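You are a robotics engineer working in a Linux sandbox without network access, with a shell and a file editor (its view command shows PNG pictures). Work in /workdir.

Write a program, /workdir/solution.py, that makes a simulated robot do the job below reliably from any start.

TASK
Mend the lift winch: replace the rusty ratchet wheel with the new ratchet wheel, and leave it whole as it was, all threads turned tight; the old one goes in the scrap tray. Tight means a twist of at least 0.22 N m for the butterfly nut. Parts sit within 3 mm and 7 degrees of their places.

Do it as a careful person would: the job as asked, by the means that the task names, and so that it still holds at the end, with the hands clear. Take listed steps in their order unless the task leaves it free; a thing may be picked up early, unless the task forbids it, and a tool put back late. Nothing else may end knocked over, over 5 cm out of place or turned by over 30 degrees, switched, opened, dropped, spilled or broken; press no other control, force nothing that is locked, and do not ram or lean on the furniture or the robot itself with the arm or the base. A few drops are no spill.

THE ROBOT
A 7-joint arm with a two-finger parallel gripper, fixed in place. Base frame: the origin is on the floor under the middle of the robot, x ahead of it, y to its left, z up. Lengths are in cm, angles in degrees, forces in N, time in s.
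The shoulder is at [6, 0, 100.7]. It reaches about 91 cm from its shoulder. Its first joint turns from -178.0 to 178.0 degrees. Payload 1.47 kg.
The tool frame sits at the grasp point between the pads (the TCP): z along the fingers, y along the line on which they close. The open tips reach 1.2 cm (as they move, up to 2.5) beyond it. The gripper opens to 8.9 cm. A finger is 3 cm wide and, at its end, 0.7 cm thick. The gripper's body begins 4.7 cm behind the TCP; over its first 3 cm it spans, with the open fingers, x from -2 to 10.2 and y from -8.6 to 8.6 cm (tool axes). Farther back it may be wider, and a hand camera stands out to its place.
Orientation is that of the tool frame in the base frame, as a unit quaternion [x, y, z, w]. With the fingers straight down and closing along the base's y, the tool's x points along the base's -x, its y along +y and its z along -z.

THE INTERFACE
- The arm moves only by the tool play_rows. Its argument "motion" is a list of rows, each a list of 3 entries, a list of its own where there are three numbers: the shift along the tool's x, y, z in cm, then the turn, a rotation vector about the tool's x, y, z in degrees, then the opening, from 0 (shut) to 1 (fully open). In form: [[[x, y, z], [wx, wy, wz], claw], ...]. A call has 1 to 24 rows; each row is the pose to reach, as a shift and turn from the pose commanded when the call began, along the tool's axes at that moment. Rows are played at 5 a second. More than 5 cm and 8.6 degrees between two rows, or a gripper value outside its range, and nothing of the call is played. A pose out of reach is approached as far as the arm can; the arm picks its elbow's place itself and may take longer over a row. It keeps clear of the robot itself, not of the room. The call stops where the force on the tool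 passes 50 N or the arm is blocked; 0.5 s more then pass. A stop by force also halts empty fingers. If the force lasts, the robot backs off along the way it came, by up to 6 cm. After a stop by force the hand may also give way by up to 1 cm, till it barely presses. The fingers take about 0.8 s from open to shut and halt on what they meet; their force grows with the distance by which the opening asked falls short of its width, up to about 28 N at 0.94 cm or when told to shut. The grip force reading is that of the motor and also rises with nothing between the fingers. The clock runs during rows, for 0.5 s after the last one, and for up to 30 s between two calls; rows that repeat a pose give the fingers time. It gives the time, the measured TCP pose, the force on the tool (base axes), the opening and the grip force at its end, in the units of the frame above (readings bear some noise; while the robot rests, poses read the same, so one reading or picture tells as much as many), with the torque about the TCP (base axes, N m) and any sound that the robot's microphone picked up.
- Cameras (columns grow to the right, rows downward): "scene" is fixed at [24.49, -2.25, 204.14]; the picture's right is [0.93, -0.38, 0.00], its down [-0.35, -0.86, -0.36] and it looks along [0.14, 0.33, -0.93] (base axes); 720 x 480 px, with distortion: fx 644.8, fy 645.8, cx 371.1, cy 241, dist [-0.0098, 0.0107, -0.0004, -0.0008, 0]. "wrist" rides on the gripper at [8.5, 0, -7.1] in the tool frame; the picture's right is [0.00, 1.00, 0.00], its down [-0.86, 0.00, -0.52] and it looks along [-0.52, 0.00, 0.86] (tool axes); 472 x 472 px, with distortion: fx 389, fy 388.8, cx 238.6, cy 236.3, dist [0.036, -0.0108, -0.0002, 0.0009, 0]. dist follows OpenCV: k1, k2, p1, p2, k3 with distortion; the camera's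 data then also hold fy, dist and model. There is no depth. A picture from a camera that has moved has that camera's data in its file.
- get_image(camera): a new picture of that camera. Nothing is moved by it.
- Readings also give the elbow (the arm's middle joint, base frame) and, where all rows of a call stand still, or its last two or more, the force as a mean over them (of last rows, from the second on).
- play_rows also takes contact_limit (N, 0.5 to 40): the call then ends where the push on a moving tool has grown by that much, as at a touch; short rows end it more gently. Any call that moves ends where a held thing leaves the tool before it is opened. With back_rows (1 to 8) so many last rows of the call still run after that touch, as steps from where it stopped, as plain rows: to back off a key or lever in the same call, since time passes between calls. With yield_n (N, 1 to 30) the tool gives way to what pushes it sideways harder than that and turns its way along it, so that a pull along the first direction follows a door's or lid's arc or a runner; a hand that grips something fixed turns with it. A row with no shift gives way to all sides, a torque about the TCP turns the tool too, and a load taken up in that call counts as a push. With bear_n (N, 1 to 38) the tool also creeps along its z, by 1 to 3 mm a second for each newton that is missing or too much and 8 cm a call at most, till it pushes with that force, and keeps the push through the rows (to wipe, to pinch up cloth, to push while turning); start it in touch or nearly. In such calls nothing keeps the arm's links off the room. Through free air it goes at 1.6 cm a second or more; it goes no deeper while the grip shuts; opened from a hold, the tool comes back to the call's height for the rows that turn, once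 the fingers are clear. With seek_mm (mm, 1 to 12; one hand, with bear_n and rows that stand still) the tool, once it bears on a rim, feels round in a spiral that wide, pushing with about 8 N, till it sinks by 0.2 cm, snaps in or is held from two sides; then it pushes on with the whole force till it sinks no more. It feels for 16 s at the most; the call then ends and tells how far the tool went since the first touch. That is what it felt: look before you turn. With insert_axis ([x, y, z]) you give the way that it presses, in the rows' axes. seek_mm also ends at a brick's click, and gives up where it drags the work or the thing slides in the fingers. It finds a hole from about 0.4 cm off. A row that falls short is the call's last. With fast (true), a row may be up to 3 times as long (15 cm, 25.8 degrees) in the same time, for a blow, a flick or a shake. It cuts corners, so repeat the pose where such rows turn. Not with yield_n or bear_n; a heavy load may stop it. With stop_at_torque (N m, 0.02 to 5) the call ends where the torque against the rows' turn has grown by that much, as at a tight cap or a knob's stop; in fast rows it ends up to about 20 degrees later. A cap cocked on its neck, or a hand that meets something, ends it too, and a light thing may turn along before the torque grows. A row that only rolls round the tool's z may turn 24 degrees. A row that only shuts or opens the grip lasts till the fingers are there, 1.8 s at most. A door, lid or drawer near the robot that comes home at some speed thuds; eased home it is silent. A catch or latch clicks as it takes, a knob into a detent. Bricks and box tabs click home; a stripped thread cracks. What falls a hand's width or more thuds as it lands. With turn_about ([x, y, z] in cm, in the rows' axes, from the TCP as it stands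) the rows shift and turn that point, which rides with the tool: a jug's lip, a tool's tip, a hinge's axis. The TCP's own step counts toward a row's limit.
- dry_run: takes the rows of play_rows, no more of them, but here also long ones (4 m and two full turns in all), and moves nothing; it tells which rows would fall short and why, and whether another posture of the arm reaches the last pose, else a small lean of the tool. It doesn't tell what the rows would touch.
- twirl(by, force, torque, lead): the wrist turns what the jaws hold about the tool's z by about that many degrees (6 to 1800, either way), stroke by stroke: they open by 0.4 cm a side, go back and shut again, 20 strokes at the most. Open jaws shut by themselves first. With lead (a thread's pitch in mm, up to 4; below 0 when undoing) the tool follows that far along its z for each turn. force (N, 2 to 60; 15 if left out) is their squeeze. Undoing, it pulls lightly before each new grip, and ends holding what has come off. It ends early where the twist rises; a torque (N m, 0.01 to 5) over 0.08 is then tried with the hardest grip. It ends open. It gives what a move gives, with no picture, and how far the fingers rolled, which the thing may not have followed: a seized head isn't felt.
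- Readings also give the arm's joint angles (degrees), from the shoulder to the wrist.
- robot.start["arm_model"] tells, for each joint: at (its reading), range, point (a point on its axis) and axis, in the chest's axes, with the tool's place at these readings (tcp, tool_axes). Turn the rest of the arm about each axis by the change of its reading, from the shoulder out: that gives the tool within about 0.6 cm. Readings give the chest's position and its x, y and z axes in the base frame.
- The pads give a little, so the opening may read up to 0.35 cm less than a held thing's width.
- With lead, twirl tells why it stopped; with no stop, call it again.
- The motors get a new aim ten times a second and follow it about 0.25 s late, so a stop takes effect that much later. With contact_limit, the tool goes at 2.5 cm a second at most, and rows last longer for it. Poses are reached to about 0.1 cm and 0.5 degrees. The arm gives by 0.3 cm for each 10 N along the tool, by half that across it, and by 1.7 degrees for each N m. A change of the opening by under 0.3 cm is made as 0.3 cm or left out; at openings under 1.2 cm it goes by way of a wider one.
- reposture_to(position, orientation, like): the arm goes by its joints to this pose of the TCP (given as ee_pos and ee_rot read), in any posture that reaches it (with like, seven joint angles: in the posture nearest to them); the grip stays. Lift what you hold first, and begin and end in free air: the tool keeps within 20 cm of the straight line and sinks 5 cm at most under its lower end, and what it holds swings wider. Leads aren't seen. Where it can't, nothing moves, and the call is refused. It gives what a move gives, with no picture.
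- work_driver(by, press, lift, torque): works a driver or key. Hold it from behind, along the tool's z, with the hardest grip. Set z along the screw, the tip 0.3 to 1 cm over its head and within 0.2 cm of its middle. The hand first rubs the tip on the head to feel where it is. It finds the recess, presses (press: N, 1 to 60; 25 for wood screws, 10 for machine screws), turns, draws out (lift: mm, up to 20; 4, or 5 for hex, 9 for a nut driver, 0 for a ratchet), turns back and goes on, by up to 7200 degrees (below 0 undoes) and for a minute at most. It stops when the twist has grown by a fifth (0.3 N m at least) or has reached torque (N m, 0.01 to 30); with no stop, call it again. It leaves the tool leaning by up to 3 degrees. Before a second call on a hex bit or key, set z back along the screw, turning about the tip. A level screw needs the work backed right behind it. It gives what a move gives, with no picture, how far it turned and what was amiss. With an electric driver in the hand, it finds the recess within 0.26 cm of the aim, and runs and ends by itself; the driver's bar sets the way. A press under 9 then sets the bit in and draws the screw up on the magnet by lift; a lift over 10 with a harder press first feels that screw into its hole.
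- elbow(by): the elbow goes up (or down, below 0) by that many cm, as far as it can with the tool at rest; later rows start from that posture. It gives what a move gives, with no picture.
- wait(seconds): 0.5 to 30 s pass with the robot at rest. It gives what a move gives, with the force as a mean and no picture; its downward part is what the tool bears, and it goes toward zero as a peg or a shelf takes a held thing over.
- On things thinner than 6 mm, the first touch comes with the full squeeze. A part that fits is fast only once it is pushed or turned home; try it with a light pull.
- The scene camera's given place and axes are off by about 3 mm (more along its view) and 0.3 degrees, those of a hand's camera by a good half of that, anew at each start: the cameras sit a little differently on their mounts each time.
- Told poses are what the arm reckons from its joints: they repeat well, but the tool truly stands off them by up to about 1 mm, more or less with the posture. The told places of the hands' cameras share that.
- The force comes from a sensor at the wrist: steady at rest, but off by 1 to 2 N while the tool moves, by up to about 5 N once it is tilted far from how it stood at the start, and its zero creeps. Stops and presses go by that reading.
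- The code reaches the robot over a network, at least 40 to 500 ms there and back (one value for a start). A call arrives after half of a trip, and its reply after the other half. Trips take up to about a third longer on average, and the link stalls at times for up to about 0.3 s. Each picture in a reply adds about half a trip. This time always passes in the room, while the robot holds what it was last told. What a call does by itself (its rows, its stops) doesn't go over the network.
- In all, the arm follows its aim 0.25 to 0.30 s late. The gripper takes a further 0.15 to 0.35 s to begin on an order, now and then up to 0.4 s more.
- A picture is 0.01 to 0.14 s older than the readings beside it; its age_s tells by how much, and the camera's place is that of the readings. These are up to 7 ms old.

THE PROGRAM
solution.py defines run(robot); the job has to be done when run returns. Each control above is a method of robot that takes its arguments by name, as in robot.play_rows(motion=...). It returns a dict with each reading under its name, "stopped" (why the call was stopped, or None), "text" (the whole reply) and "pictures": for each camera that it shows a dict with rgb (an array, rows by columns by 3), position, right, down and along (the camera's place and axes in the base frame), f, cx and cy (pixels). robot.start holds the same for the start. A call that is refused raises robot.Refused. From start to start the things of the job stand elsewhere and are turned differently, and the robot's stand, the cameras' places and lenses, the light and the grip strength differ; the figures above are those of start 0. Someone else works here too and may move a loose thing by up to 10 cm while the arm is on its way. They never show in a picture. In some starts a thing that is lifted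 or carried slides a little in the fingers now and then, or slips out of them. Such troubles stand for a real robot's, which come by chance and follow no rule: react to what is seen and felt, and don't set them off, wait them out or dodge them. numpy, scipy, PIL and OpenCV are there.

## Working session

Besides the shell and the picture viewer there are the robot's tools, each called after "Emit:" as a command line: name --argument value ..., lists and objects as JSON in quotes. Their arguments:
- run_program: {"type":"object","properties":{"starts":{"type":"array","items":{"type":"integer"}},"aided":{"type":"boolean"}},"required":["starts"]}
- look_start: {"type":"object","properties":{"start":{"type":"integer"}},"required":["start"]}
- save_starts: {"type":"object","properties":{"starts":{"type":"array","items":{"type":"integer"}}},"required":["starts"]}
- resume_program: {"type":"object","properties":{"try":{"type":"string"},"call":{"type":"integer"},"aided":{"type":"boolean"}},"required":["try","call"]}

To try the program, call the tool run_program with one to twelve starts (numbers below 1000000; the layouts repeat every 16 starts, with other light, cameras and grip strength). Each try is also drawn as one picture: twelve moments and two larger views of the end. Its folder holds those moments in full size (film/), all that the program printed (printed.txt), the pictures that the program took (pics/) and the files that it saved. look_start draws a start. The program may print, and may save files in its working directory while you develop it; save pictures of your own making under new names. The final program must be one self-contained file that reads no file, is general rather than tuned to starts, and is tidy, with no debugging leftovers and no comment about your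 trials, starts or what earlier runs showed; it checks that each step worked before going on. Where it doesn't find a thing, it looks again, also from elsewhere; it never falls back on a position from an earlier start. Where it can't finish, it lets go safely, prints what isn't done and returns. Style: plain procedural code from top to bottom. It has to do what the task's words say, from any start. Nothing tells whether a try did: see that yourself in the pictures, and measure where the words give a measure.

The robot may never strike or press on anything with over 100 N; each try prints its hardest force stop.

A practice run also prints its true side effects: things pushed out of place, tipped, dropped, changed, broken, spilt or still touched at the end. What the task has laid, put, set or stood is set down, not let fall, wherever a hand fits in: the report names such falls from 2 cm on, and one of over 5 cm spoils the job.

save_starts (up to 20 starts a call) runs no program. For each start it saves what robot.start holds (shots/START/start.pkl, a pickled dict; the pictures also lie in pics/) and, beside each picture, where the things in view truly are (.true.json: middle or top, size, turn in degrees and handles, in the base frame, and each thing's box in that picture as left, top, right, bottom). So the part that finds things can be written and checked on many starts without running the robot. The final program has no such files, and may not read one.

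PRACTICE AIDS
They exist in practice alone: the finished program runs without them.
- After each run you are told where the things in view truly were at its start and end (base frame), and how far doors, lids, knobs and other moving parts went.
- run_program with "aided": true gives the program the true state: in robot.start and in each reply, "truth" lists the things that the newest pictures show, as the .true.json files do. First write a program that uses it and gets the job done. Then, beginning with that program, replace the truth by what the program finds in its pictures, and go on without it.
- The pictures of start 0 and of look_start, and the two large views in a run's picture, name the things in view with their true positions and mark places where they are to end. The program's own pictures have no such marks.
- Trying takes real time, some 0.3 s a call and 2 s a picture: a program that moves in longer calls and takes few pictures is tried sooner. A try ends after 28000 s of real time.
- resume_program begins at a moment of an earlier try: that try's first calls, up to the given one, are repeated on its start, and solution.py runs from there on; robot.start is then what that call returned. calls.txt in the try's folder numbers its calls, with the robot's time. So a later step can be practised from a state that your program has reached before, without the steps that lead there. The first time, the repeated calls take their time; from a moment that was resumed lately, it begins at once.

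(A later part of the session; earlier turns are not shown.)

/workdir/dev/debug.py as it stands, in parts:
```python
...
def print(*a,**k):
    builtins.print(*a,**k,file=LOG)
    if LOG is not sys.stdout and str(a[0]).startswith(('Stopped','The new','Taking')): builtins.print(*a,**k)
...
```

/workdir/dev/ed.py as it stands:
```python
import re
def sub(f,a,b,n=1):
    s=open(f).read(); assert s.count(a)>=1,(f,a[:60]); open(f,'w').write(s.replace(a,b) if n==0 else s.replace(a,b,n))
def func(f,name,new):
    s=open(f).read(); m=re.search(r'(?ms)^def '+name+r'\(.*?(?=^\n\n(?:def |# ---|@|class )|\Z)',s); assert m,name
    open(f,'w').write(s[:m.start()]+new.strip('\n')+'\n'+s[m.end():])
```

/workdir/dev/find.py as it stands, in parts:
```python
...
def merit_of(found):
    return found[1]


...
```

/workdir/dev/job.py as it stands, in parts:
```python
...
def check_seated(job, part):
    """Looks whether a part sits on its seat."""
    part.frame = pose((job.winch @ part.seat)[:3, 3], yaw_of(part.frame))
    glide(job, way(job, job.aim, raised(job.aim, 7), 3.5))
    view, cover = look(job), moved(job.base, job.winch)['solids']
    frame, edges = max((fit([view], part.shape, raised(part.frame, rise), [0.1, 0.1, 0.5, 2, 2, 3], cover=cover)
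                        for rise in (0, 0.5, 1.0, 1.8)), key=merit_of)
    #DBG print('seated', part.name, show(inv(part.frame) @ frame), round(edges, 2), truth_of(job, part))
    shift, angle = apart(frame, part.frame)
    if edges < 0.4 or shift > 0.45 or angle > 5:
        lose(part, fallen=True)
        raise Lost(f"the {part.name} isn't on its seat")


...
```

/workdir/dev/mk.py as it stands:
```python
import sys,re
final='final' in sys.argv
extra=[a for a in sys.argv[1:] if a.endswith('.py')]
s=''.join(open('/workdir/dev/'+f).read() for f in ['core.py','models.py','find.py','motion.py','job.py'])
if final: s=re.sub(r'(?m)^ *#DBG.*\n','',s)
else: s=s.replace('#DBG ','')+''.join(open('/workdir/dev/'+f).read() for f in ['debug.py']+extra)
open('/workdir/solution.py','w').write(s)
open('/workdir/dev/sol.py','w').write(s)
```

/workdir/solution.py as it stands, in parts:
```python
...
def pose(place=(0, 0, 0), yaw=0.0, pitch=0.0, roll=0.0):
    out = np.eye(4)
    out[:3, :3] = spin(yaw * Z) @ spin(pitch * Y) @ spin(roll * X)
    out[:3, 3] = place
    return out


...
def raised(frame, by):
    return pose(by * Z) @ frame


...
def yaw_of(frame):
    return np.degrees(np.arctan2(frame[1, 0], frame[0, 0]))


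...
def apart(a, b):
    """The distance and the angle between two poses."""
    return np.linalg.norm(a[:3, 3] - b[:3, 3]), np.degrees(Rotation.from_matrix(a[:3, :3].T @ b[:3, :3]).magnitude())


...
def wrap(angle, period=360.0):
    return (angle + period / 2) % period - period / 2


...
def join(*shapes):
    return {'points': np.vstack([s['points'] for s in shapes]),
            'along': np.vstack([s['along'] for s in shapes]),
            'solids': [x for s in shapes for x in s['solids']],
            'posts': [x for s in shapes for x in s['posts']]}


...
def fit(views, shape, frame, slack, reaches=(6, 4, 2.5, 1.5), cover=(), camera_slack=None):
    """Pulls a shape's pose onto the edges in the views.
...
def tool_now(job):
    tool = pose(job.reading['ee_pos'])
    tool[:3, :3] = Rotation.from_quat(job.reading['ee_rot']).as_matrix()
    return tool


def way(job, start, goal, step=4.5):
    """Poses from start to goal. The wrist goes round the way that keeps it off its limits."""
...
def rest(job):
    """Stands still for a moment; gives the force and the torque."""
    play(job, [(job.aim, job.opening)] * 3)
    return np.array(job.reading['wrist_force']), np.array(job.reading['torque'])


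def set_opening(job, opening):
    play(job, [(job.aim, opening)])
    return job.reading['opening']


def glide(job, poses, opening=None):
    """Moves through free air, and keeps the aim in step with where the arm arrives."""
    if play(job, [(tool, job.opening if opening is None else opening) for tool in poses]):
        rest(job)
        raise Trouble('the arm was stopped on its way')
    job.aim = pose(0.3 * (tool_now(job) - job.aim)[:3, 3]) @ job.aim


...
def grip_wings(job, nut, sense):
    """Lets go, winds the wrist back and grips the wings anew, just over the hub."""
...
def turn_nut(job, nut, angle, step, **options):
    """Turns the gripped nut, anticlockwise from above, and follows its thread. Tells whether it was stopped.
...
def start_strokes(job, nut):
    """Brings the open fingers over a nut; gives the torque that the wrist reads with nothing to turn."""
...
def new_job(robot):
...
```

```bash
cd /workdir/dev && cp ../solution.py old/final_run024.py && python3 - <<'E'
from ed import sub
sub('job.py','''    frame, edges = max((fit([view], part.shape, raised(part.frame, rise), [0.1, 0.1, 0.5, 2, 2, 3], cover=cover)
                        for rise in (0, 0.5, 1.0, 1.8)), key=merit_of)
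    #DBG print('seated\'''','''    fits = [fit([view], part.shape, raised(part.frame, rise), [0.1, 0.1, 0.5, 2, 2, 3], cover=cover)
            for rise in (0, 0.5, 1.0, 1.8)]
    frame, edges = max(fits, key=lambda found: merit_of(found) - 0.25 * min(apart(found[0], part.frame)[0], 0.5))
    #DBG print('seated\'''')
sub('job.py','''    """Looks whether a part sits on its seat."""''','''    """Looks whether a part sits on its seat. Height shows poorly from above, so a higher pose must fit better."""''')
E
python3 mk.py final; diff old/final_run024.py ../solution.py; awk 'length>120' ../solution.py; cd .. && python3 -c "import solution" && grep -n '#' solution.py; cat dev/find.py
```

```text
1526c1526
<     """Looks whether a part sits on its seat."""
---
>     """Looks whether a part sits on its seat. Height shows poorly from above, so a higher pose must fit better."""
1530,1531c1530,1532
<     frame, edges = max((fit([view], part.shape, raised(part.frame, rise), [0.1, 0.1, 0.5, 2, 2, 3], cover=cover)
<                         for rise in (0, 0.5, 1.0, 1.8)), key=merit_of)
---
>     fits = [fit([view], part.shape, raised(part.frame, rise), [0.1, 0.1, 0.5, 2, 2, 3], cover=cover)
>             for rise in (0, 0.5, 1.0, 1.8)]
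>     frame, edges = max(fits, key=lambda found: merit_of(found) - 0.25 * min(apart(found[0], part.frame)[0], 0.5))
14:# ---------------------------------------------------------------- poses
15:# A pose is a 4 x 4 matrix.
74:# ---------------------------------------------------------------- shapes
75:# A shape has edge points with their directions, convex solids that hide things, and round posts
76:# whose outlines depend on the view.
185:# ---------------------------------------------------------------- pictures
293:# ---------------------------------------------------------------- the winch and its parts
294:# The winch's frame lies on the table under the spindle, with x toward the guard's stud.
295:# A part's frame lies at the bottom of its bore (for the guard: under its large hole).
448:# ---------------------------------------------------------------- finding things in pictures
607:# ---------------------------------------------------------------- moving the hand
608:# The job holds the robot, its last reading, the pose and opening last asked for (aim, opening),
609:# the part in the hand (load) and all that has been found so far.
612:ROOM = 1.6  # how much wider than a part the fingers open
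853:# ---------------------------------------------------------------- getting to know the bench
854:# The table's map is a grid of cells in the winch's frame.
859:FLAT = [1, 1, 0, 0, 0, 8]  # how far a guessed pose may be off, for a thing that stands on the table
860:FREE = [1, 1, 1, 8, 8, 8]  # the same for one that lies any way up
1006:# ---------------------------------------------------------------- choosing a grip
1007:# A grip is the tool's pose in the part's frame, the part's width between the pads and the way by which
1008:# the hand backs out. It is plain if the part can be put on the winch in it.
1091:# ---------------------------------------------------------------- finding loose things
1233:# ---------------------------------------------------------------- taking and laying down
1458:# ---------------------------------------------------------------- putting parts on
1539:# ---------------------------------------------------------------- the butterfly nuts
1541:NUT_TOUCH = 3.62  # the TCP's height over a nut's foot when the finger tips touch its hub
1542:THREAD = 0.76  # how far a nut rises from its seat until it comes off
1544:TIGHT = 0.33  # the 0.22 N m asked for, and a margin for the wrist's reading
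1658:# ---------------------------------------------------------------- the job


# ---------------------------------------------------------------- finding things in pictures

def tints(view):
    """How red, how yellow and how bright each pixel is."""
    light = np.log(cv2.GaussianBlur(view['rgb'], (0, 0), 0.7) + 4)
    return np.dstack([light[..., 0] - light[..., 1], light[..., 1] - light[..., 2], light[..., 1]])


def paint(view, table_tint):
    """Sorts the pixels into colours, judged against the table's tint."""
    red, yellow, bright = np.moveaxis(tints(view) - table_tint, -1, 0)
    warm = red + yellow
    masks = {'table': (np.abs(warm) < 0.12) & (np.abs(red - yellow) < 0.12) & (bright < 0.45),
             'yellow': (yellow > 0.17) & (red < 0.3), 'red': (red > 0.33) & (yellow < 0.1),
             'rust': (red > 0.12) & (red < 0.36) & (np.abs(yellow - 0.09) < 0.13),
             'blue': warm < -0.27, 'grey': (warm < -0.12) & (warm > -0.45) & (bright > -0.7),
             'dark': (warm < -0.14) & (warm > -0.55), 'paper': (bright > 0.4) & (warm < 0),
             'shade': (warm < 0) & (warm > -0.27) & (bright < -0.1)}
    view['colours'] = {name: np.pad(mask[1:-1, 1:-1], 1).astype(np.float32) for name, mask in masks.items()}


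def indices(view, pixels):
    return tuple(np.clip(np.round(pixels[..., k]), 0, view['rgb'].shape[1 - k] - 1).astype(int) for k in (1, 0))


def shows(view, colour, points):
    """For each point, whether the picture has that colour there."""
    return view['colours'][colour][indices(view, project(view, points))]


def clues(view, thing, known):
    """Layers that speak for a thing: two for the direction of edges, one where its outline can't end, and
    one for each of its colours. What the known things (shape, pose, colour) explain counts less."""
    lines, alike = np.zeros((2, *view['rgb'].shape[:2]), np.float32)
    for shape, frame, colour in known:
        lines[indices(view, edges_in_view(view, shape, frame)[1])] = 1
        if colour == thing.spots[0][0]:
            cv2.fillConvexPoly(alike, cv2.convexHull(project(view, at(frame, shape['points'])).astype(np.int32)), 1)
    down, right = np.gradient(view['rgb'] / (0.6 + view['rgb'].mean(axis=2, keepdims=True) / 250), axis=(0, 1))
    grain = np.dstack([(down ** 2 - right ** 2).sum(axis=2), -2 * (down * right).sum(axis=2)])
    strength = np.clip((np.linalg.norm(grain, axis=2) ** 0.5 - 2) / 6, 0, 1)
    strength *= 1 - 0.7 * cv2.dilate(lines, np.ones((5, 5)))
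    colours = [view['colours'][colour] for colour, _ in thing.spots]
    alike = cv2.dilate(alike, np.ones((5, 5)))
    return np.dstack([unit(grain) * strength[..., None], np.max(colours, axis=0) * (1 - alike),
                      *(mask * (1 - 0.25 * alike) for mask in colours)]).astype(np.float32)


def likeness(view, layers, thing, frames):
    """For each of many poses: how well the thing's edges and how well its colours agree with the clues."""
    turns, places = frames[:, :3, :3], frames[:, None, :3, 3]
    eyes = ((view['camera'][:3, 3] - places) @ turns)[:, 0] - thing.middle
    spots = np.vstack([points for _, points in thing.spots])
    cloud = np.hstack([thing.sights[(eyes @ DIRECTIONS.T).argmax(axis=1)], np.tile(spots, (len(frames), 1, 1))])
    pixels = project(view, cloud @ turns.transpose(0, 2, 1) + places)
    seen = layers[indices(view, pixels)] * in_frame(view, pixels)[..., None]
    x, y = np.moveaxis(unit(pixels[:, 48:96] - pixels[:, :48]), -1, 0)
    own = np.repeat(3 + np.arange(len(thing.spots)), [len(points) for _, points in thing.spots])
    return ((seen[:, :48, 0] * (x * x - y * y) + seen[:, :48, 1] * 2 * x * y).mean(axis=1),
            seen[:, 120 + np.arange(len(spots)), own].mean(axis=1) - 0.6 * seen[:, 96:120, 2].mean(axis=1))


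def shaken(thing, frames, steps):
    """The poses, each shifted and turned about the thing's centre by its step."""
    out, centre = frames.copy(), thing.body.mean(axis=0)
    out[:, :3, :3] = Rotation.from_rotvec(steps[:, 3:]).as_matrix() @ frames[:, :3, :3]
    out[:, :3, 3] += steps[:, :3] + (frames - out)[:, :3, :3] @ centre
    return out


def search(views, thing, guesses, slack, known=()):
    """Improves many guessed poses at once, from coarse to fine. Gives the best one and its merit (0 to 1)."""
    if not len(guesses):
        return None, 0.0
    random = np.random.default_rng(0)
    sharp = [clues(view, thing, known) for view in views]
    scale = (np.array(slack) > 0) / np.repeat([1, 0.6 * thing.size], 3)
    frames, spread = guesses, 0.2 + 0.1 * thing.size
    for chains in (240, 120, 60, 30):
        layers = []
        for view, image in zip(views, sharp):
            distance = np.median(np.linalg.norm(frames[:, :3, 3] - view['camera'][:3, 3], axis=1))
            blur = 0.4 * spread * view['focal'][0] / distance
            layers.append(cv2.GaussianBlur(image, (0, 0), blur))
            layers[-1][..., :2] *= 1 + blur / 4

        def score(poses):
            return np.concatenate([sum(sum(likeness(view, image, thing, some)) for view, image in zip(views, layers))
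                                   for some in np.array_split(poses, 1 + len(poses) // 1000)])

        frames = frames[np.argsort(-score(frames))[:chains]]
        for _ in range(max(np.count_nonzero(slack) - 1, 2)):
            steps = random.normal(0, spread, (len(frames), 16, 6)) * scale * np.linspace(0, 1, 16)[:, None]
            trials = shaken(thing, np.repeat(frames, 16, axis=0), steps.reshape(-1, 6))
            frames = trials[16 * np.arange(len(frames)) + score(trials).reshape(-1, 16).argmax(axis=1)]
        spread *= 0.6
    distinct = []
    for frame in frames[np.argsort(-score(frames))]:
        if all(apart(frame, other)[0] > 0.3 or apart(frame, other)[1] > 10 for other in distinct):
            distinct.append(frame)
    best = max((refine(views, thing, frame, slack, known) for frame in distinct[:5]), key=merit_of)
    return max([best] + [refine(views, thing, best[0] @ twin, slack, known) for twin in thing.twins], key=merit_of)


def merit_of(found):
    return found[1]


def refine(views, thing, guess, slack, known=()):
    """A thing's pose near a guess, with a merit that counts both its edges and its colours."""
    views = [view for view in views if in_frame(view, project(view, at(guess, thing.middle)))]
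    if not views:
        return guess, 0.0
    cover = [planes for shape, frame, _ in known for planes in moved(shape, frame)['solids']]
    frame, edges = fit(views, thing.shape, guess, slack, (5, 3.5, 2.5, 1.5), cover)
    scores = [likeness(view, clues(view, thing, known), thing, frame[None]) for view in views]
    grain, colour = np.mean(scores, axis=0)[:, 0]
    #DBG LAST[:] = edges, grain, colour
    return frame, float(np.sqrt(edges * max(colour, 0) * np.clip(0.3 + 2 * grain, 0, 1)))


def lattice(xs, ys, zs):
    return np.stack(np.meshgrid(xs, ys, zs, indexing='ij'), axis=-1).reshape(-1, 3).astype(float)


def scattered(thing, places, turns, count):
    """Random poses that have the thing's middle at one of the places, and one of the turns plus any yaw."""
    if not len(places):
        return []
    random = np.random.default_rng(0)
    frames = np.tile(np.eye(4), (count, 1, 1))
    frames[:, :3, :3] = spin(np.outer(random.uniform(0, 360, count), Z)) @ random.choice(turns, count)
    frames[:, :3, 3] = random.choice(places, count) - frames[:, :3, :3] @ thing.middle
    return frames


def search_upright(views, thing, places, slack, known=()):
    """Searches for a thing that stands upright on one of the places."""
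    places = places + at(resting(thing, thing.upright), thing.middle)
    places = places[np.any([shows(view, thing.spots[0][0], places) > 0 for view in views], axis=0)]
    return search(views, thing, scattered(thing, places, [thing.upright[:3, :3]], 8000), slack, known)


def tint_beside(views, winch):
    """The table's tint, taken from all round the winch's pose."""
    beside = at(winch, [[x, y, 0] for x in range(-14, 15) for y in range(-9, 10) if abs(x) > 10 or abs(y) > 7])
    samples = []
    for view in views:
        pixels = project(view, beside)
        seen = in_frame(view, pixels) & ~hidden(beside, view['camera'][:3, 3], view['screen'])
        samples.append(sample(tints(view), pixels[None])[0][seen])
    return np.median(np.vstack(samples), axis=0)


def spot_winch(view, winch, heights, guess=None):
    """The winch's pose in a view, on a table at one of the heights, with its merit."""
    paint(view, np.median(tints(view), axis=(0, 1)) if guess is None else tint_beside([view], guess))
    return search_upright([view], winch, lattice(range(-90, 90), range(-90, 90), heights), [2, 2, 3, 0, 0, 8])
```

Emit:
run_program --starts '[154,155,156,157,158,159,160,161,162,163,164,165]' --aided false

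```text
start 154: the program ran to its end; ended at 729 s after 331 calls; force stops 0; side effects: none; picture: runs/025_start154/film.png
truly, at the start (base frame, cm): new ratchet wheel middle [62.6, 6.5, 75.1], turned 143.0 degrees; ratchet guard middle [60.0, -9.6, 78.9], turned -90.0 degrees; winch crank middle [60.0, -3.3, 83.4], turned -90.0 degrees; butterfly nut middle [60.0, -12.6, 80.9], turned -90.0 degrees; butterfly nut middle [60.0, -8.0, 83.9], turned -90.0 degrees; scrap top [62.0, -32.0, 74.4], turned -90.0 degrees
truly, at the end (base frame, cm): ratchet guard middle [60.1, -9.7, 78.9], turned -90.0 degrees; winch crank middle [60.1, -3.4, 83.4], turned -92.0 degrees; butterfly nut middle [60.0, -12.6, 80.9], turned -151.0 degrees; butterfly nut middle [60.0, -8.0, 83.9], turned 61.0 degrees; rusty ratchet wheel middle [62.0, -31.9, 75.5], turned -105.0 degrees; scrap top [62.0, -32.0, 74.4], turned -90.0 degrees; leaflet middle [82.7, -8.1, 87.3], turned -90.0 degrees; scrap tray middle [62.0, -32.0, 75.4], turned -90.0 degrees
The new wheel is in, the rusty one is in the tray, and both nuts are tight.

start 155: the program ran to its end; ended at 727 s after 364 calls; force stops 0; side effects: none; picture: runs/025_start155/film.png
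truly, at the start (base frame, cm): new ratchet wheel middle [38.7, 51.9, 75.1], turned -96.0 degrees; ratchet guard middle [45.7, 32.1, 78.9], turned -45.0 degrees; winch crank middle [41.3, 36.5, 83.4], turned -45.0 degrees; butterfly nut middle [47.8, 30.0, 80.9], turned -45.0 degrees; butterfly nut middle [44.6, 33.2, 83.9], turned -45.0 degrees; scrap top [62.9, 17.7, 74.4], turned -45.0 degrees; scrap tray middle [62.9, 17.7, 75.4], turned -45.0 degrees
truly, at the end (base frame, cm): ratchet guard middle [45.7, 32.2, 78.9], turned -45.0 degrees; winch crank middle [41.4, 36.6, 83.4], turned -47.0 degrees; butterfly nut middle [47.8, 30.0, 80.9], turned -105.0 degrees; butterfly nut middle [44.6, 33.2, 83.9], turned 110.0 degrees; rusty ratchet wheel middle [63.0, 17.6, 75.5], turned -75.0 degrees; scrap top [62.9, 17.7, 74.4], turned -45.0 degrees; scrap tray middle [62.9, 17.7, 75.4], turned -45.0 degrees; leaflet middle [65.4, 56.9, 87.3], turned -48.0 degrees
Beginning the step anew: the ratchet guard had to be stood up first.
The new wheel is in, the rusty one is in the tray, and both nuts are tight.

start 156: the program ran to its end; ended at 709 s after 331 calls; force stops 0; side effects: none; picture: runs/025_start156/film.png
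truly, at the start (base frame, cm): new ratchet wheel middle [29.7, 61.1, 75.1], turned -81.0 degrees; ratchet guard middle [49.2, 49.8, 78.9], turned -45.0 degrees; winch crank middle [44.8, 54.2, 83.4], turned -45.0 degrees; butterfly nut middle [51.3, 47.7, 80.9], turned -45.0 degrees; butterfly nut middle [48.1, 50.9, 83.9], turned -45.0 degrees; scrap top [66.5, 35.4, 74.4], turned -45.0 degrees; scrap tray middle [66.5, 35.4, 75.4], turned -45.0 degrees
truly, at the end (base frame, cm): ratchet guard middle [49.3, 49.8, 78.9], turned -45.0 degrees; winch crank middle [44.9, 54.3, 83.4], turned -47.0 degrees; butterfly nut middle [51.3, 47.7, 80.9], turned -90.0 degrees; butterfly nut middle [48.1, 50.9, 83.9], turned -60.0 degrees; rusty ratchet wheel middle [66.5, 35.4, 75.5], turned -75.0 degrees; scrap top [66.5, 35.4, 74.4], turned -45.0 degrees; leaflet middle [70.3, 64.2, 87.3], turned -61.0 degrees; scrap tray middle [66.5, 35.4, 75.4], turned -45.0 degrees
The new wheel is in, the rusty one is in the tray, and both nuts are tight.

start 157: the program ran to its end; ended at 816 s after 352 calls; force stops 0; side effects: none; picture: runs/025_start157/film.png
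truly, at the start (base frame, cm): new ratchet wheel middle [38.3, 39.5, 75.1], turned 51.0 degrees; ratchet guard middle [49.2, 42.7, 78.9], turned -45.0 degrees; winch crank middle [44.8, 47.1, 83.4], turned -45.0 degrees; butterfly nut middle [51.3, 40.6, 80.9], turned -45.0 degrees; butterfly nut middle [48.1, 43.8, 83.9], turned -45.0 degrees; rusty ratchet wheel middle [48.1, 43.8, 79.1], turned -45.0 degrees; scrap top [66.5, 28.3, 74.4], turned -45.0 degrees
truly, at the end (base frame, cm): ratchet guard middle [49.3, 42.6, 78.9], turned -45.0 degrees; winch crank middle [44.9, 47.2, 83.4], turned -47.0 degrees; butterfly nut middle [51.3, 40.6, 80.9], turned 83.0 degrees; butterfly nut middle [48.1, 43.8, 83.9], turned -79.0 degrees; rusty ratchet wheel middle [66.4, 28.3, 75.5], turned -75.0 degrees; scrap top [66.5, 28.3, 74.4], turned -45.0 degrees; scrap tray middle [66.5, 28.3, 75.4], turned -45.0 degrees; leaflet middle [82.2, 58.3, 87.3], turned -44.0 degrees
The new wheel is in, the rusty one is in the tray, and both nuts are tight.

start 158: the program ran to its end; ended at 812 s after 328 calls; force stops 0; side effects: none; picture: runs/025_start158/film.png
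truly, at the start (base frame, cm): new ratchet wheel middle [25.8, 49.7, 75.1], turned -19.0 degrees; ratchet guard middle [45.7, 39.2, 78.9], turned -45.0 degrees; winch crank middle [41.3, 43.6, 83.4], turned -45.0 degrees; butterfly nut middle [47.8, 37.0, 80.9], turned -45.0 degrees; butterfly nut middle [44.6, 40.3, 83.9], turned -45.0 degrees; rusty ratchet wheel middle [44.6, 40.3, 79.1], turned -45.0 degrees; scrap top [62.9, 24.7, 74.4], turned -45.0 degrees
truly, at the end (base frame, cm): ratchet guard middle [45.7, 39.3, 78.9], turned -45.0 degrees; winch crank middle [41.4, 43.7, 83.4], turned -47.0 degrees; butterfly nut middle [47.8, 37.0, 80.9], turned 85.0 degrees; butterfly nut middle [44.6, 40.3, 83.9], turned -134.0 degrees; rusty ratchet wheel middle [63.0, 24.6, 75.5], turned -68.0 degrees; scrap top [62.9, 24.7, 74.4], turned -45.0 degrees; scrap tray middle [62.9, 24.7, 75.4], turned -45.0 degrees; leaflet middle [71.7, 57.5, 87.3], turned -44.0 degrees
The new wheel is in, the rusty one is in the tray, and both nuts are tight.

start 159: the program ran to its end; ended at 915 s after 402 calls; force stops 0; side effects: none; picture: runs/025_start159/film.png
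truly, at the start (base frame, cm): new ratchet wheel middle [58.6, 17.3, 75.1], turned 53.0 degrees; ratchet guard middle [65.0, 0.4, 78.9], turned -90.0 degrees; winch crank middle [65.0, 6.7, 83.4], turned -90.0 degrees; butterfly nut middle [65.0, -2.6, 80.9], turned -90.0 degrees; butterfly nut middle [65.0, 2.0, 83.9], turned -90.0 degrees; scrap top [67.0, -22.0, 74.4], turned -90.0 degrees
truly, at the end (base frame, cm): ratchet guard middle [65.0, 0.4, 78.9], turned -90.0 degrees; winch crank middle [65.1, 6.6, 83.4], turned -92.0 degrees; butterfly nut middle [65.0, -2.6, 80.9], turned 35.0 degrees; butterfly nut middle [65.0, 2.0, 83.9], turned -108.0 degrees; rusty ratchet wheel middle [67.1, -22.0, 75.5], turned -120.0 degrees; scrap top [67.0, -22.0, 74.4], turned -90.0 degrees; scrap tray middle [67.0, -22.0, 75.4], turned -90.0 degrees; leaflet middle [90.3, -17.6, 87.3], turned -97.0 degrees
The new wheel is in, the rusty one is in the tray, and both nuts are tight.

start 160: the program ran to its end; ended at 751 s after 346 calls; force stops 0; side effects: none; picture: runs/025_start160/film.png
truly, at the start (base frame, cm): new ratchet wheel middle [24.9, 45.4, 75.1], turned 178.0 degrees; ratchet guard middle [38.6, 39.2, 78.9], turned -45.0 degrees; winch crank middle [34.2, 43.6, 83.4], turned -45.0 degrees; butterfly nut middle [40.7, 37.0, 80.9], turned -45.0 degrees; butterfly nut middle [37.5, 40.3, 83.9], turned -45.0 degrees; scrap top [55.9, 24.7, 74.4], turned -45.0 degrees
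truly, at the end (base frame, cm): ratchet guard middle [38.7, 39.1, 78.9], turned -45.0 degrees; winch crank middle [34.3, 43.7, 83.4], turned -47.0 degrees; butterfly nut middle [40.7, 37.0, 80.9], turned -93.0 degrees; butterfly nut middle [37.5, 40.3, 83.9], turned -59.0 degrees; rusty ratchet wheel middle [55.8, 24.7, 75.5], turned -90.0 degrees; scrap top [55.9, 24.7, 74.4], turned -45.0 degrees; leaflet middle [56.3, 62.0, 87.3], turned -55.0 degrees; scrap tray middle [55.9, 24.7, 75.4], turned -45.0 degrees
The new wheel is in, the rusty one is in the tray, and both nuts are tight.

start 161: the program ran to its end; ended at 1060 s after 414 calls; force stops 0; side effects: none; picture: runs/025_start161/film.png
truly, at the start (base frame, cm): new ratchet wheel middle [33.5, 52.5, 75.1], turned -9.0 degrees; ratchet guard middle [49.2, 35.6, 78.9], turned -45.0 degrees; winch crank middle [44.8, 40.1, 83.4], turned -45.0 degrees; butterfly nut middle [51.3, 33.5, 80.9], turned -45.0 degrees; butterfly nut middle [48.1, 36.8, 83.9], turned -45.0 degrees; scrap top [66.5, 21.2, 74.4], turned -45.0 degrees
truly, at the end (base frame, cm): ratchet guard middle [49.3, 35.6, 78.9], turned -45.0 degrees; winch crank middle [44.9, 40.1, 83.4], turned -47.0 degrees; butterfly nut middle [51.3, 33.5, 80.9], turned 78.0 degrees; butterfly nut middle [48.1, 36.8, 83.9], turned 111.0 degrees; rusty ratchet wheel middle [66.5, 21.3, 75.5], turned -75.0 degrees; scrap top [66.5, 21.2, 74.4], turned -45.0 degrees; leaflet middle [75.2, 41.9, 87.3], turned -36.0 degrees; scrap tray middle [66.5, 21.2, 75.4], turned -45.0 degrees
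Beginning the step anew: the crank slipped out of the fingers.
Beginning the step anew: the ratchet guard slipped out of the fingers.
Beginning the step anew: the guard's nut slipped out of the fingers.
Beginning the step anew: the crank slipped out of the fingers.
Beginning the step anew: the crank slipped out of the fingers.
The new wheel is in, the rusty one is in the tray, and both nuts are tight.

start 162: the program ran to its end; ended at 713 s after 330 calls; force stops 0; side effects: none; picture: runs/025_start162/film.png
truly, at the start (base frame, cm): new ratchet wheel middle [26.8, 48.9, 75.1], turned -24.0 degrees; ratchet guard middle [38.6, 32.1, 78.9], turned -45.0 degrees; winch crank middle [34.2, 36.5, 83.4], turned -45.0 degrees; butterfly nut middle [40.7, 30.0, 80.9], turned -45.0 degrees; butterfly nut middle [37.5, 33.2, 83.9], turned -45.0 degrees; scrap top [55.9, 17.7, 74.4], turned -45.0 degrees; scrap tray middle [55.9, 17.7, 75.4], turned -45.0 degrees
truly, at the end (base frame, cm): ratchet guard middle [38.6, 32.0, 78.9], turned -45.0 degrees; winch crank middle [34.3, 36.6, 83.4], turned -47.0 degrees; butterfly nut middle [40.7, 30.0, 80.9], turned 87.0 degrees; butterfly nut middle [37.5, 33.2, 83.9], turned -63.0 degrees; scrap tray middle [55.9, 17.7, 75.4], turned -45.0 degrees; leaflet middle [62.1, 52.8, 87.3], turned -41.0 degrees
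The new wheel is in, the rusty one is in the tray, and both nuts are tight.

start 163: the program ran to its end; ended at 819 s after 386 calls; force stops 0; side effects: none; picture: runs/025_start163/film.png
truly, at the start (base frame, cm): new ratchet wheel middle [23.0, 50.4, 75.1], turned 164.0 degrees; ratchet guard middle [38.6, 39.2, 78.9], turned -45.0 degrees; winch crank middle [34.2, 43.6, 83.4], turned -45.0 degrees; butterfly nut middle [40.7, 37.0, 80.9], turned -45.0 degrees; butterfly nut middle [37.5, 40.3, 83.9], turned -45.0 degrees; scrap top [55.9, 24.7, 74.4], turned -45.0 degrees; scrap tray middle [55.9, 24.7, 75.4], turned -45.0 degrees; leaflet middle [62.9, 55.1, 87.3], turned -43.0 degrees
truly, at the end (base frame, cm): ratchet guard middle [38.7, 39.2, 78.9], turned -45.0 degrees; winch crank middle [34.3, 43.7, 83.4], turned -47.0 degrees; butterfly nut middle [40.7, 37.0, 80.9], turned -91.0 degrees; butterfly nut middle [37.5, 40.3, 83.9], turned -59.0 degrees; rusty ratchet wheel middle [55.9, 24.7, 75.5], turned -90.0 degrees; scrap top [55.9, 24.7, 74.4], turned -45.0 degrees; leaflet middle [62.9, 55.1, 87.3], turned -43.0 degrees; scrap tray middle [55.9, 24.7, 75.4], turned -45.0 degrees
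The new wheel is in, the rusty one is in the tray, and both nuts are tight.

start 164: the program ran to its end; ended at 752 s after 353 calls; force stops 0; side effects: none; picture: runs/025_start164/film.png
truly, at the start (base frame, cm): new ratchet wheel middle [41.9, 49.6, 75.1], turned -177.0 degrees; ratchet guard middle [45.7, 32.1, 78.9], turned -45.0 degrees; winch crank middle [41.3, 36.5, 83.4], turned -45.0 degrees; butterfly nut middle [47.8, 30.0, 80.9], turned -45.0 degrees; butterfly nut middle [44.6, 33.2, 83.9], turned -45.0 degrees; scrap top [62.9, 17.7, 74.4], turned -45.0 degrees
truly, at the end (base frame, cm): ratchet guard middle [45.8, 32.1, 78.9], turned -45.0 degrees; winch crank middle [41.4, 36.6, 83.4], turned -47.0 degrees; butterfly nut middle [47.8, 30.0, 80.9], turned -106.0 degrees; butterfly nut middle [44.6, 33.2, 83.9], turned 110.0 degrees; rusty ratchet wheel middle [62.8, 17.7, 75.5], turned -90.0 degrees; scrap top [62.9, 17.7, 74.4], turned -45.0 degrees; leaflet middle [71.0, 43.6, 87.3], turned -48.0 degrees; scrap tray middle [62.9, 17.7, 75.4], turned -45.0 degrees
The new wheel is in, the rusty one is in the tray, and both nuts are tight.

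start 165: the program ran to its end; ended at 761 s after 355 calls; force stops 0; side effects: none; picture: runs/025_start165/film.png
truly, at the start (base frame, cm): new ratchet wheel middle [25.3, 40.5, 75.1], turned 78.0 degrees; ratchet guard middle [42.1, 28.6, 78.9], turned -45.0 degrees; winch crank middle [37.7, 33.0, 83.4], turned -45.0 degrees; butterfly nut middle [44.3, 26.4, 80.9], turned -45.0 degrees; butterfly nut middle [41.0, 29.7, 83.9], turned -45.0 degrees; scrap top [59.4, 14.1, 74.4], turned -45.0 degrees; scrap tray middle [59.4, 14.1, 75.4], turned -45.0 degrees
truly, at the end (base frame, cm): ratchet guard middle [42.2, 28.6, 78.9], turned -45.0 degrees; winch crank middle [37.8, 33.1, 83.4], turned -47.0 degrees; butterfly nut middle [44.3, 26.4, 80.9], turned 78.0 degrees; butterfly nut middle [41.0, 29.7, 83.9], turned 109.0 degrees; rusty ratchet wheel middle [59.3, 14.1, 75.5], turned -75.0 degrees; scrap top [59.4, 14.1, 74.4], turned -45.0 degrees; leaflet middle [71.2, 36.1, 87.3], turned -48.0 degrees; scrap tray middle [59.4, 14.1, 75.4], turned -45.0 degrees
Beginning the step anew: the crank slipped out of the fingers.
The new wheel is in, the rusty one is in the tray, and both nuts are tight.
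```

```bash
cd /workdir/dev && cp ../solution.py old/final_run025.py && md5sum ../solution.py && grep -n -A12 'def truth_of' debug.py; python3 -c "
import json,glob
f=sorted(glob.glob('/workdir/shots/*/pics/*scene.true.json')+glob.glob('/workdir/shots/*/*scene.true.json'))[0]; print(open(f).read()[:900])"; for s in 157 158 159 161; do tail -1 ../runs/025_start$s/calls.txt; done; tail -1 ../runs/024_start149/calls.txt
```

```text
ab0e758cb3b051feaf498fa7f4ed8548  ../solution.py
17:def truth_of(job,part):
18-    key={'crank':'crank','ratchet guard':'guard','new wheel':'new','rusty wheel':'rusty','scrap tray':'tray'}.get(part.name,'nut')
19-    return [(t.get('centre'), t['yaw'], t.get('tilt')) for t in job.reading.get('truth', []) if key in t['name']] or ''
20-def log_play(job,motion,options):
21-    r=job.reading
22-    extra=[l for l in r['text'].split('\n') if not l.split(':')[0] in ('time','ee_pos','ee_rot','wrist_force','torque','opening','grip_force','joint angles','elbow','chest position','chest axes') and not l.startswith('joints allow') and not l.startswith('truth')]
23-    with open('plays.txt','a') as f:
24-        f.write(f"{len(motion)} {options} {brief(job)} err={(tool_now(job)-job.aim)[:3,3].round(2)} load={job.load.name if job.load else None} {extra}\n")
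25-    for l in extra:
26-        if 'force on the tool changed' not in l and 'torque grew' not in l and 'mean' not in l and 'stops so far' not in l: print('   !!', r['time'], l[:200])
27-def log_look(job,picture):
28-    COUNT[0]+=1
29-    state={k:v for k,v in job.reading.items() if k!='pictures'}
{"time_s": 0.0, "things": [{"name": "new ratchet wheel", "centre": [24.9, 45.4, 75.1], "size": [4.4, 4.4, 2.2], "yaw": 178.0, "tilt": 0, "foot_top_z": [74.0, 76.2], "box": [276, 256, 298, 278]}, {"name": "ratchet guard", "centre": [38.6, 39.2, 78.9], "size": [9.2, 5.8, 1.9], "yaw": -45.0, "tilt": 0, "foot_top_z": [78.0, 79.9], "box": [331, 241, 384, 284]}, {"name": "winch crank", "centre": [34.2, 43.6, 83.4], "size": [12.1, 2.9, 6.6], "yaw": -45.0, "tilt": 1, "foot_top_z": [80.0, 86.9], "box": [299, 224, 358, 264]}, {"name": "butterfly nut", "centre": [40.7, 37.0, 80.9], "size": [3.7, 1.7, 2.1], "yaw": -45.0, "tilt": 0, "foot_top_z": [79.9, 82.0], "box": [363, 259, 379, 270]}, {"name": "butterfly nut", "centre": [37.5, 40.3, 83.9], "size": [3.7, 1.7, 2.1], "yaw": -45.0, "tilt": 0, "foot_top_z": [82.8, 84.9], "box": [341, 246, 359, 257]}, {"name": "rusty ratchet wheel", "centre": [37.5, 4
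352 815.5 s play_rows
328 811.9 s play_rows
402 915.3 s play_rows
414 1059.5 s play_rows
349 751.6 s play_rows
```

```bash
cd /workdir/dev && cat > checker.py <<'E'


def run(robot):
    job = new_job(robot)
    truth = robot.get_image(camera='wrist')['truth']
    nuts = sorted((t for t in truth if 'nut' in t['name']), key=lambda t: t['centre'][2])
    guard = next(t for t in truth if 'guard' in t['name'])
    job.winch = pose([*nuts[1]['centre'][:2], 74], guard['yaw'])
    for part in job.things[:5]:
        part.frame = job.winch @ part.seat
    for nut, t in zip((job.crank_nut, job.guard_nut), nuts[::-1]):
        nut.frame = pose(nut.frame[:3, 3], t['yaw'])
        zero = start_strokes(job, nut)
        grip_wings(job, nut, 1)
        y0, line = yaw_of(tool_now(job)), []
        for _ in range(12):
            turn_nut(job, nut, 1.0, 1.5)
            twist = rest(job)[1][2] - zero
            line.append(f'{wrap(yaw_of(tool_now(job)) - y0):.1f}:{twist:.2f}')
        print(nut.name, 'undoing, deg:N m', ' '.join(line))
        set_opening(job, 1.3)
        glide(job, way(job, job.aim, raised(job.aim, 8)))
E
cat old/final_run025.py checker.py > ../solution.py
```

```text
(no output)
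```

Emit:
resume_program --try "025_start158" --call 328 --aided true

```text
start 158: the program ran to its end; ended at 909 s after 65 calls; force stops 0; side effects: none; picture: runs/026_start158/film.png
truly, at the start (base frame, cm): new ratchet wheel middle [25.8, 49.7, 75.1], turned -19.0 degrees; ratchet guard middle [45.7, 39.2, 78.9], turned -45.0 degrees; winch crank middle [41.3, 43.6, 83.4], turned -45.0 degrees; butterfly nut middle [47.8, 37.0, 80.9], turned -45.0 degrees; butterfly nut middle [44.6, 40.3, 83.9], turned -45.0 degrees; rusty ratchet wheel middle [44.6, 40.3, 79.1], turned -45.0 degrees; scrap top [62.9, 24.7, 74.4], turned -45.0 degrees
truly, at the end (base frame, cm): ratchet guard middle [45.7, 39.3, 78.9], turned -45.0 degrees; winch crank middle [41.3, 43.6, 83.4], turned -45.0 degrees; butterfly nut middle [47.8, 37.0, 80.9], turned 97.0 degrees; butterfly nut middle [44.6, 40.3, 83.9], turned -123.0 degrees; rusty ratchet wheel middle [63.0, 24.6, 75.5], turned -68.0 degrees; scrap top [62.9, 24.7, 74.4], turned -45.0 degrees; scrap tray middle [62.9, 24.7, 75.4], turned -45.0 degrees; leaflet middle [71.7, 57.5, 87.3], turned -44.0 degrees
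crank's nut undoing, deg:N m 0.5:-0.16 1.5:-0.29 2.4:-0.30 3.4:-0.29 4.4:-0.29 5.3:-0.30 6.3:-0.29 7.3:-0.27 8.5:-0.27 9.4:-0.25 10.6:-0.24 11.6:-0.23
guard's nut undoing, deg:N m 0.6:-0.13 1.6:-0.26 2.5:-0.14 3.5:-0.18 4.5:-0.12 5.9:-0.21 6.7:-0.11 7.7:-0.19 8.8:-0.04 9.7:-0.12 10.9:-0.06 11.8:-0.10
```

```bash
cd /workdir/dev && cat > checker.py <<'E'


def run(robot):
    job = new_job(robot)
    truth = robot.get_image(camera='wrist')['truth']
    nuts = sorted((t for t in truth if 'nut' in t['name']), key=lambda t: t['centre'][2])
    guard = next(t for t in truth if 'guard' in t['name'])
    job.winch = pose([*nuts[1]['centre'][:2], 74], guard['yaw'])
    for part in job.things[:5]:
        part.frame = job.winch @ part.seat
    for nut, t in zip((job.crank_nut, job.guard_nut), nuts[::-1]):
        nut.frame = pose(nut.frame[:3, 3], t['yaw'])
        zero = start_strokes(job, nut)
        grip_wings(job, nut, -1)
        set_opening(job, 1.3)
        zero2 = rest(job)[1][2]
        set_opening(job, 0)
        y0, line = yaw_of(tool_now(job)), []
        for _ in range(18):
            turn_nut(job, nut, -0.6, 1.5)
            first = job.reading['torque'][2] - zero2
            twist = rest(job)[1][2] - zero2
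            line.append(f'{wrap(yaw_of(tool_now(job)) - y0):.1f}:{first:.2f}/{twist:.2f}')
        print(nut.name, zero, zero2, t['yaw'], round(y0, 1), 'tightening, deg:N m', ' '.join(line))
        set_opening(job, 1.3)
        glide(job, way(job, job.aim, raised(job.aim, 8)))
E
cat old/final_run025.py checker.py > ../solution.py; grep -h -A0 'snug' ../runs/020_start9[6-9]/log.txt | cut -c1-420
```

```text
snug -0.13 106.8; snug 0.17 106.1; snug 0.2 104.7; snug 0.23 103.1; snug 0.2 101.8; snug 0.23 100.1; snug 0.23 98.8; snug 0.28 97.2; snug 0.37 95.6; snug 0.38 94.5; snug 0.43 92.8; snug 0.4 91.5; snug 0.38 90.1; snug 0.43 88.5; snug 0.43 87.2; snug 0.47 85.8; t=542.9 p=[40.7,37.03,83.7] yaw=85.6 F=[-0.2,-0.4,1.2] T=[-0.34,0.0,0.37] op=0.44 j=[50,17,-3,118,1,45,-39] 
--
snug -0.14 126.1; snug 0.13 125.4; snug 0.17 124.1; snug 0.19 122.6; snug 0.19 120.9; snug 0.22 119.3; snug 0.23 118.2; snug 0.25 116.7; snug 0.27 115.2; snug 0.29 113.5; snug 0.3 112.3; snug 0.31 110.6; snug 0.31 109.0; snug 0.31 107.6; snug 0.31 106.1; snug 0.52 105.0; t=735.6 p=[37.44,40.32,86.69] yaw=105.0 F=[0.0,-0.4,2.5] T=[-0.04,-0.07,0.52] op=0.44 j=[63,15,-12,116,4,49,-56] 
--
snug -0.12 98.8; snug 0.13 98.1; snug 0.16 96.5; snug 0.18 95.1; snug 0.14 93.6; snug 0.23 91.9; snug 0.13 90.6; snug 0.18 89.2; snug 0.21 87.9; snug 0.29 86.0; snug 0.23 84.9; snug 0.31 83.4; snug 0.38 81.8; snug 0.45 80.6; snug 0.49 79.1; snug 0.44 77.5; snug 0.45 76.0; snug 0.49 74.6; t=593.3 p=[51.34,33.5,83.75] yaw=74.3 F=[1.2,1.0,-0.1] T=[0.11,-0.02,0.42] op=0.44 j=[53,28,-18,104,11,50,-45] 
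--
snug -0.12 -47.8; snug 0.15 -48.7; snug 0.17 -50.3; snug 0.18 -52.0; snug 0.2 -53.4; snug 0.21 -54.6; snug 0.23 -56.1; snug 0.24 -57.5; snug 0.25 -59.1; snug 0.28 -60.7; snug 0.29 -61.8; snug 0.29 -63.5; snug 0.31 -64.8; snug 0.31 -66.6; snug 0.32 -68.1; snug 0.43 -69.6; t=780.2 p=[48.11,36.75,86.6] yaw=-69.6 F=[-0.2,0.0,-0.5] T=[-0.06,-0.06,0.38] op=0.44 j=[81,32,-47,103,27,58,93] 
--
snug -0.06 103.6; snug 0.13 102.3; snug 0.12 100.9; snug 0.13 99.7; snug 0.21 98.3; snug 0.18 96.5; snug 0.15 95.2; snug 0.28 93.8; snug 0.28 92.3; snug 0.22 90.6; snug 0.35 89.2; snug 0.38 87.9; snug 0.35 86.6; snug 0.41 85.1; snug 0.39 83.4; t=568.6 p=[40.73,30.06,83.74] yaw=83.1 F=[1.0,0.9,0.5] T=[0.23,-0.03,0.34] op=0.44 j=[48,9,-7,129,2,42,-44] 
--
snug -0.09 -43.1; snug 0.14 -44.1; snug 0.17 -45.4; snug 0.19 -47.0; snug 0.2 -48.6; snug 0.21 -50.2; snug 0.23 -51.6; snug 0.24 -53.0; snug 0.26 -54.5; snug 0.27 -56.0; snug 0.29 -57.6; snug 0.31 -58.8; snug 0.31 -60.3; snug 0.31 -61.8; snug 0.31 -63.5; snug 0.49 -64.7; t=766.2 p=[37.46,33.24,86.64] yaw=-64.7 F=[0.4,-0.3,0.2] T=[0.0,0.02,0.48] op=0.44 j=[38,6,9,128,-1,47,112] 
--
snug -0.12 110.3; snug 0.14 109.5; snug 0.09 107.8; snug 0.18 106.5; snug 0.18 105.1; snug 0.15 103.6; snug 0.15 101.9; snug 0.27 100.6; snug 0.3 99.0; snug 0.33 97.5; snug 0.27 96.2; snug 0.4 94.8; snug 0.39 93.3; snug 0.37 91.8; t=532.0 p=[40.71,37.07,83.71] yaw=91.6 F=[1.0,1.6,0.2] T=[-0.07,-0.06,0.37] op=0.44 j=[84,22,-40,118,18,47,-58] 
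--
snug 0.08 -37.9; snug 0.13 -39.2; snug 0.17 -40.3; snug 0.19 -41.9; snug 0.2 -43.4; snug 0.22 -45.0; snug 0.23 -46.3; snug 0.25 -47.9; snug 0.27 -49.2; snug 0.29 -51.0; snug 0.31 -52.3; snug 0.31 -53.7; snug 0.33 -55.2; snug 0.33 -56.8; snug 0.32 -58.3; snug 0.57 -59.3; t=694.7 p=[37.45,40.31,86.79] yaw=-59.3 F=[0.1,-0.6,2.7] T=[-0.06,-0.03,0.53] op=0.44 j=[66,15,-15,116,5,50,108] 
```

Emit:
resume_program --try "025_start158" --call 328 --aided true

```text
start 158: the program ran to its end; ended at 949 s after 95 calls; force stops 0; side effects: none; picture: runs/027_start158/film.png
truly, at the start (base frame, cm): new ratchet wheel middle [25.8, 49.7, 75.1], turned -19.0 degrees; ratchet guard middle [45.7, 39.2, 78.9], turned -45.0 degrees; winch crank middle [41.3, 43.6, 83.4], turned -45.0 degrees; butterfly nut middle [47.8, 37.0, 80.9], turned -45.0 degrees; butterfly nut middle [44.6, 40.3, 83.9], turned -45.0 degrees; rusty ratchet wheel middle [44.6, 40.3, 79.1], turned -45.0 degrees; scrap top [62.9, 24.7, 74.4], turned -45.0 degrees
truly, at the end (base frame, cm): ratchet guard middle [45.7, 39.3, 78.9], turned -45.0 degrees; winch crank middle [41.3, 43.6, 83.4], turned -46.0 degrees; butterfly nut middle [47.8, 37.0, 80.9], turned 76.0 degrees; butterfly nut middle [44.6, 40.3, 83.9], turned -134.0 degrees; rusty ratchet wheel middle [63.0, 24.6, 75.5], turned -68.0 degrees; scrap top [62.9, 24.7, 74.4], turned -45.0 degrees; scrap tray middle [62.9, 24.7, 75.4], turned -45.0 degrees; leaflet middle [71.7, 57.5, 87.3], turned -44.0 degrees
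crank's nut 0.02 0.02 -134.0 46.3 tightening, deg:N m -0.3:0.22/0.19 -0.7:0.40/0.39 -1.1:0.62/0.60 -1.5:0.68/0.67 -1.8:0.70/0.68 -2.6:0.75/0.72 -3.0:0.77/0.75 -3.7:0.79/0.77 -4.4:0.83/0.81 -4.9:0.85/0.83 -5.4:0.89/0.87 -5.9:0.90/0.87 -6.4:0.90/0.88 -6.9:0.93/0.90 -7.5:0.93/0.90 -8.2:0.94/0.90 -8.6:0.94/0.92 -9.3:0.95/0.92
guard's nut 0.02 0.02 85.0 84.9 tightening, deg:N m -0.2:0.14/0.14 -0.5:0.17/0.19 -1.1:0.36/0.18 -1.7:0.44/0.28 -2.2:0.30/0.28 -2.8:0.36/0.33 -3.3:0.32/0.22 -4.1:0.41/0.27 -4.5:0.39/0.22 -5.2:0.40/0.36 -5.7:0.33/0.28 -6.2:0.44/0.35 -6.9:0.40/0.29 -7.4:0.39/0.27 -8.1:0.38/0.41 -8.5:0.34/0.37 -9.3:0.47/0.28 -9.8:0.57/0.37
```

```bash
cd /workdir/dev && cat > checker.py <<'E'


def run(robot):
    job = new_job(robot)
    truth = robot.get_image(camera='wrist')['truth']
    nuts = sorted((t for t in truth if 'nut' in t['name']), key=lambda t: t['centre'][2])
    guard = next(t for t in truth if 'guard' in t['name'])
    job.winch = pose([*nuts[1]['centre'][:2], 74], guard['yaw'])
    for part in job.things[:5]:
        part.frame = job.winch @ part.seat
    for nut, t in zip((job.guard_nut, job.crank_nut), nuts):
        nut.frame = pose(nut.frame[:3, 3], t['yaw'])
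        zero = start_strokes(job, nut)
        grip_wings(job, nut, -1)
        y0 = yaw_of(tool_now(job))
        for sense, count in ((-1, 20), (1, 36), (-1, 44)):
            line = []
            for _ in range(count):
                turn_nut(job, nut, 1.5 * sense, 1.5)
                first = job.reading['torque'][2] - zero
                twist = rest(job)[1][2] - zero
                line.append(f'{wrap(yaw_of(tool_now(job)) - y0):.1f}:{first:.2f}/{twist:.2f}')
                if twist > 0.72:
                    break
            print(nut.name, t['yaw'], sense, ' '.join(line))
        print([l for l in job.reading['text'].split('\n') if 'orque' in l or 'mean' in l])
        set_opening(job, 1.3)
        glide(job, way(job, job.aim, raised(job.aim, 8)))
E
cat old/final_run025.py checker.py > ../solution.py
```

```text
(no output)
```

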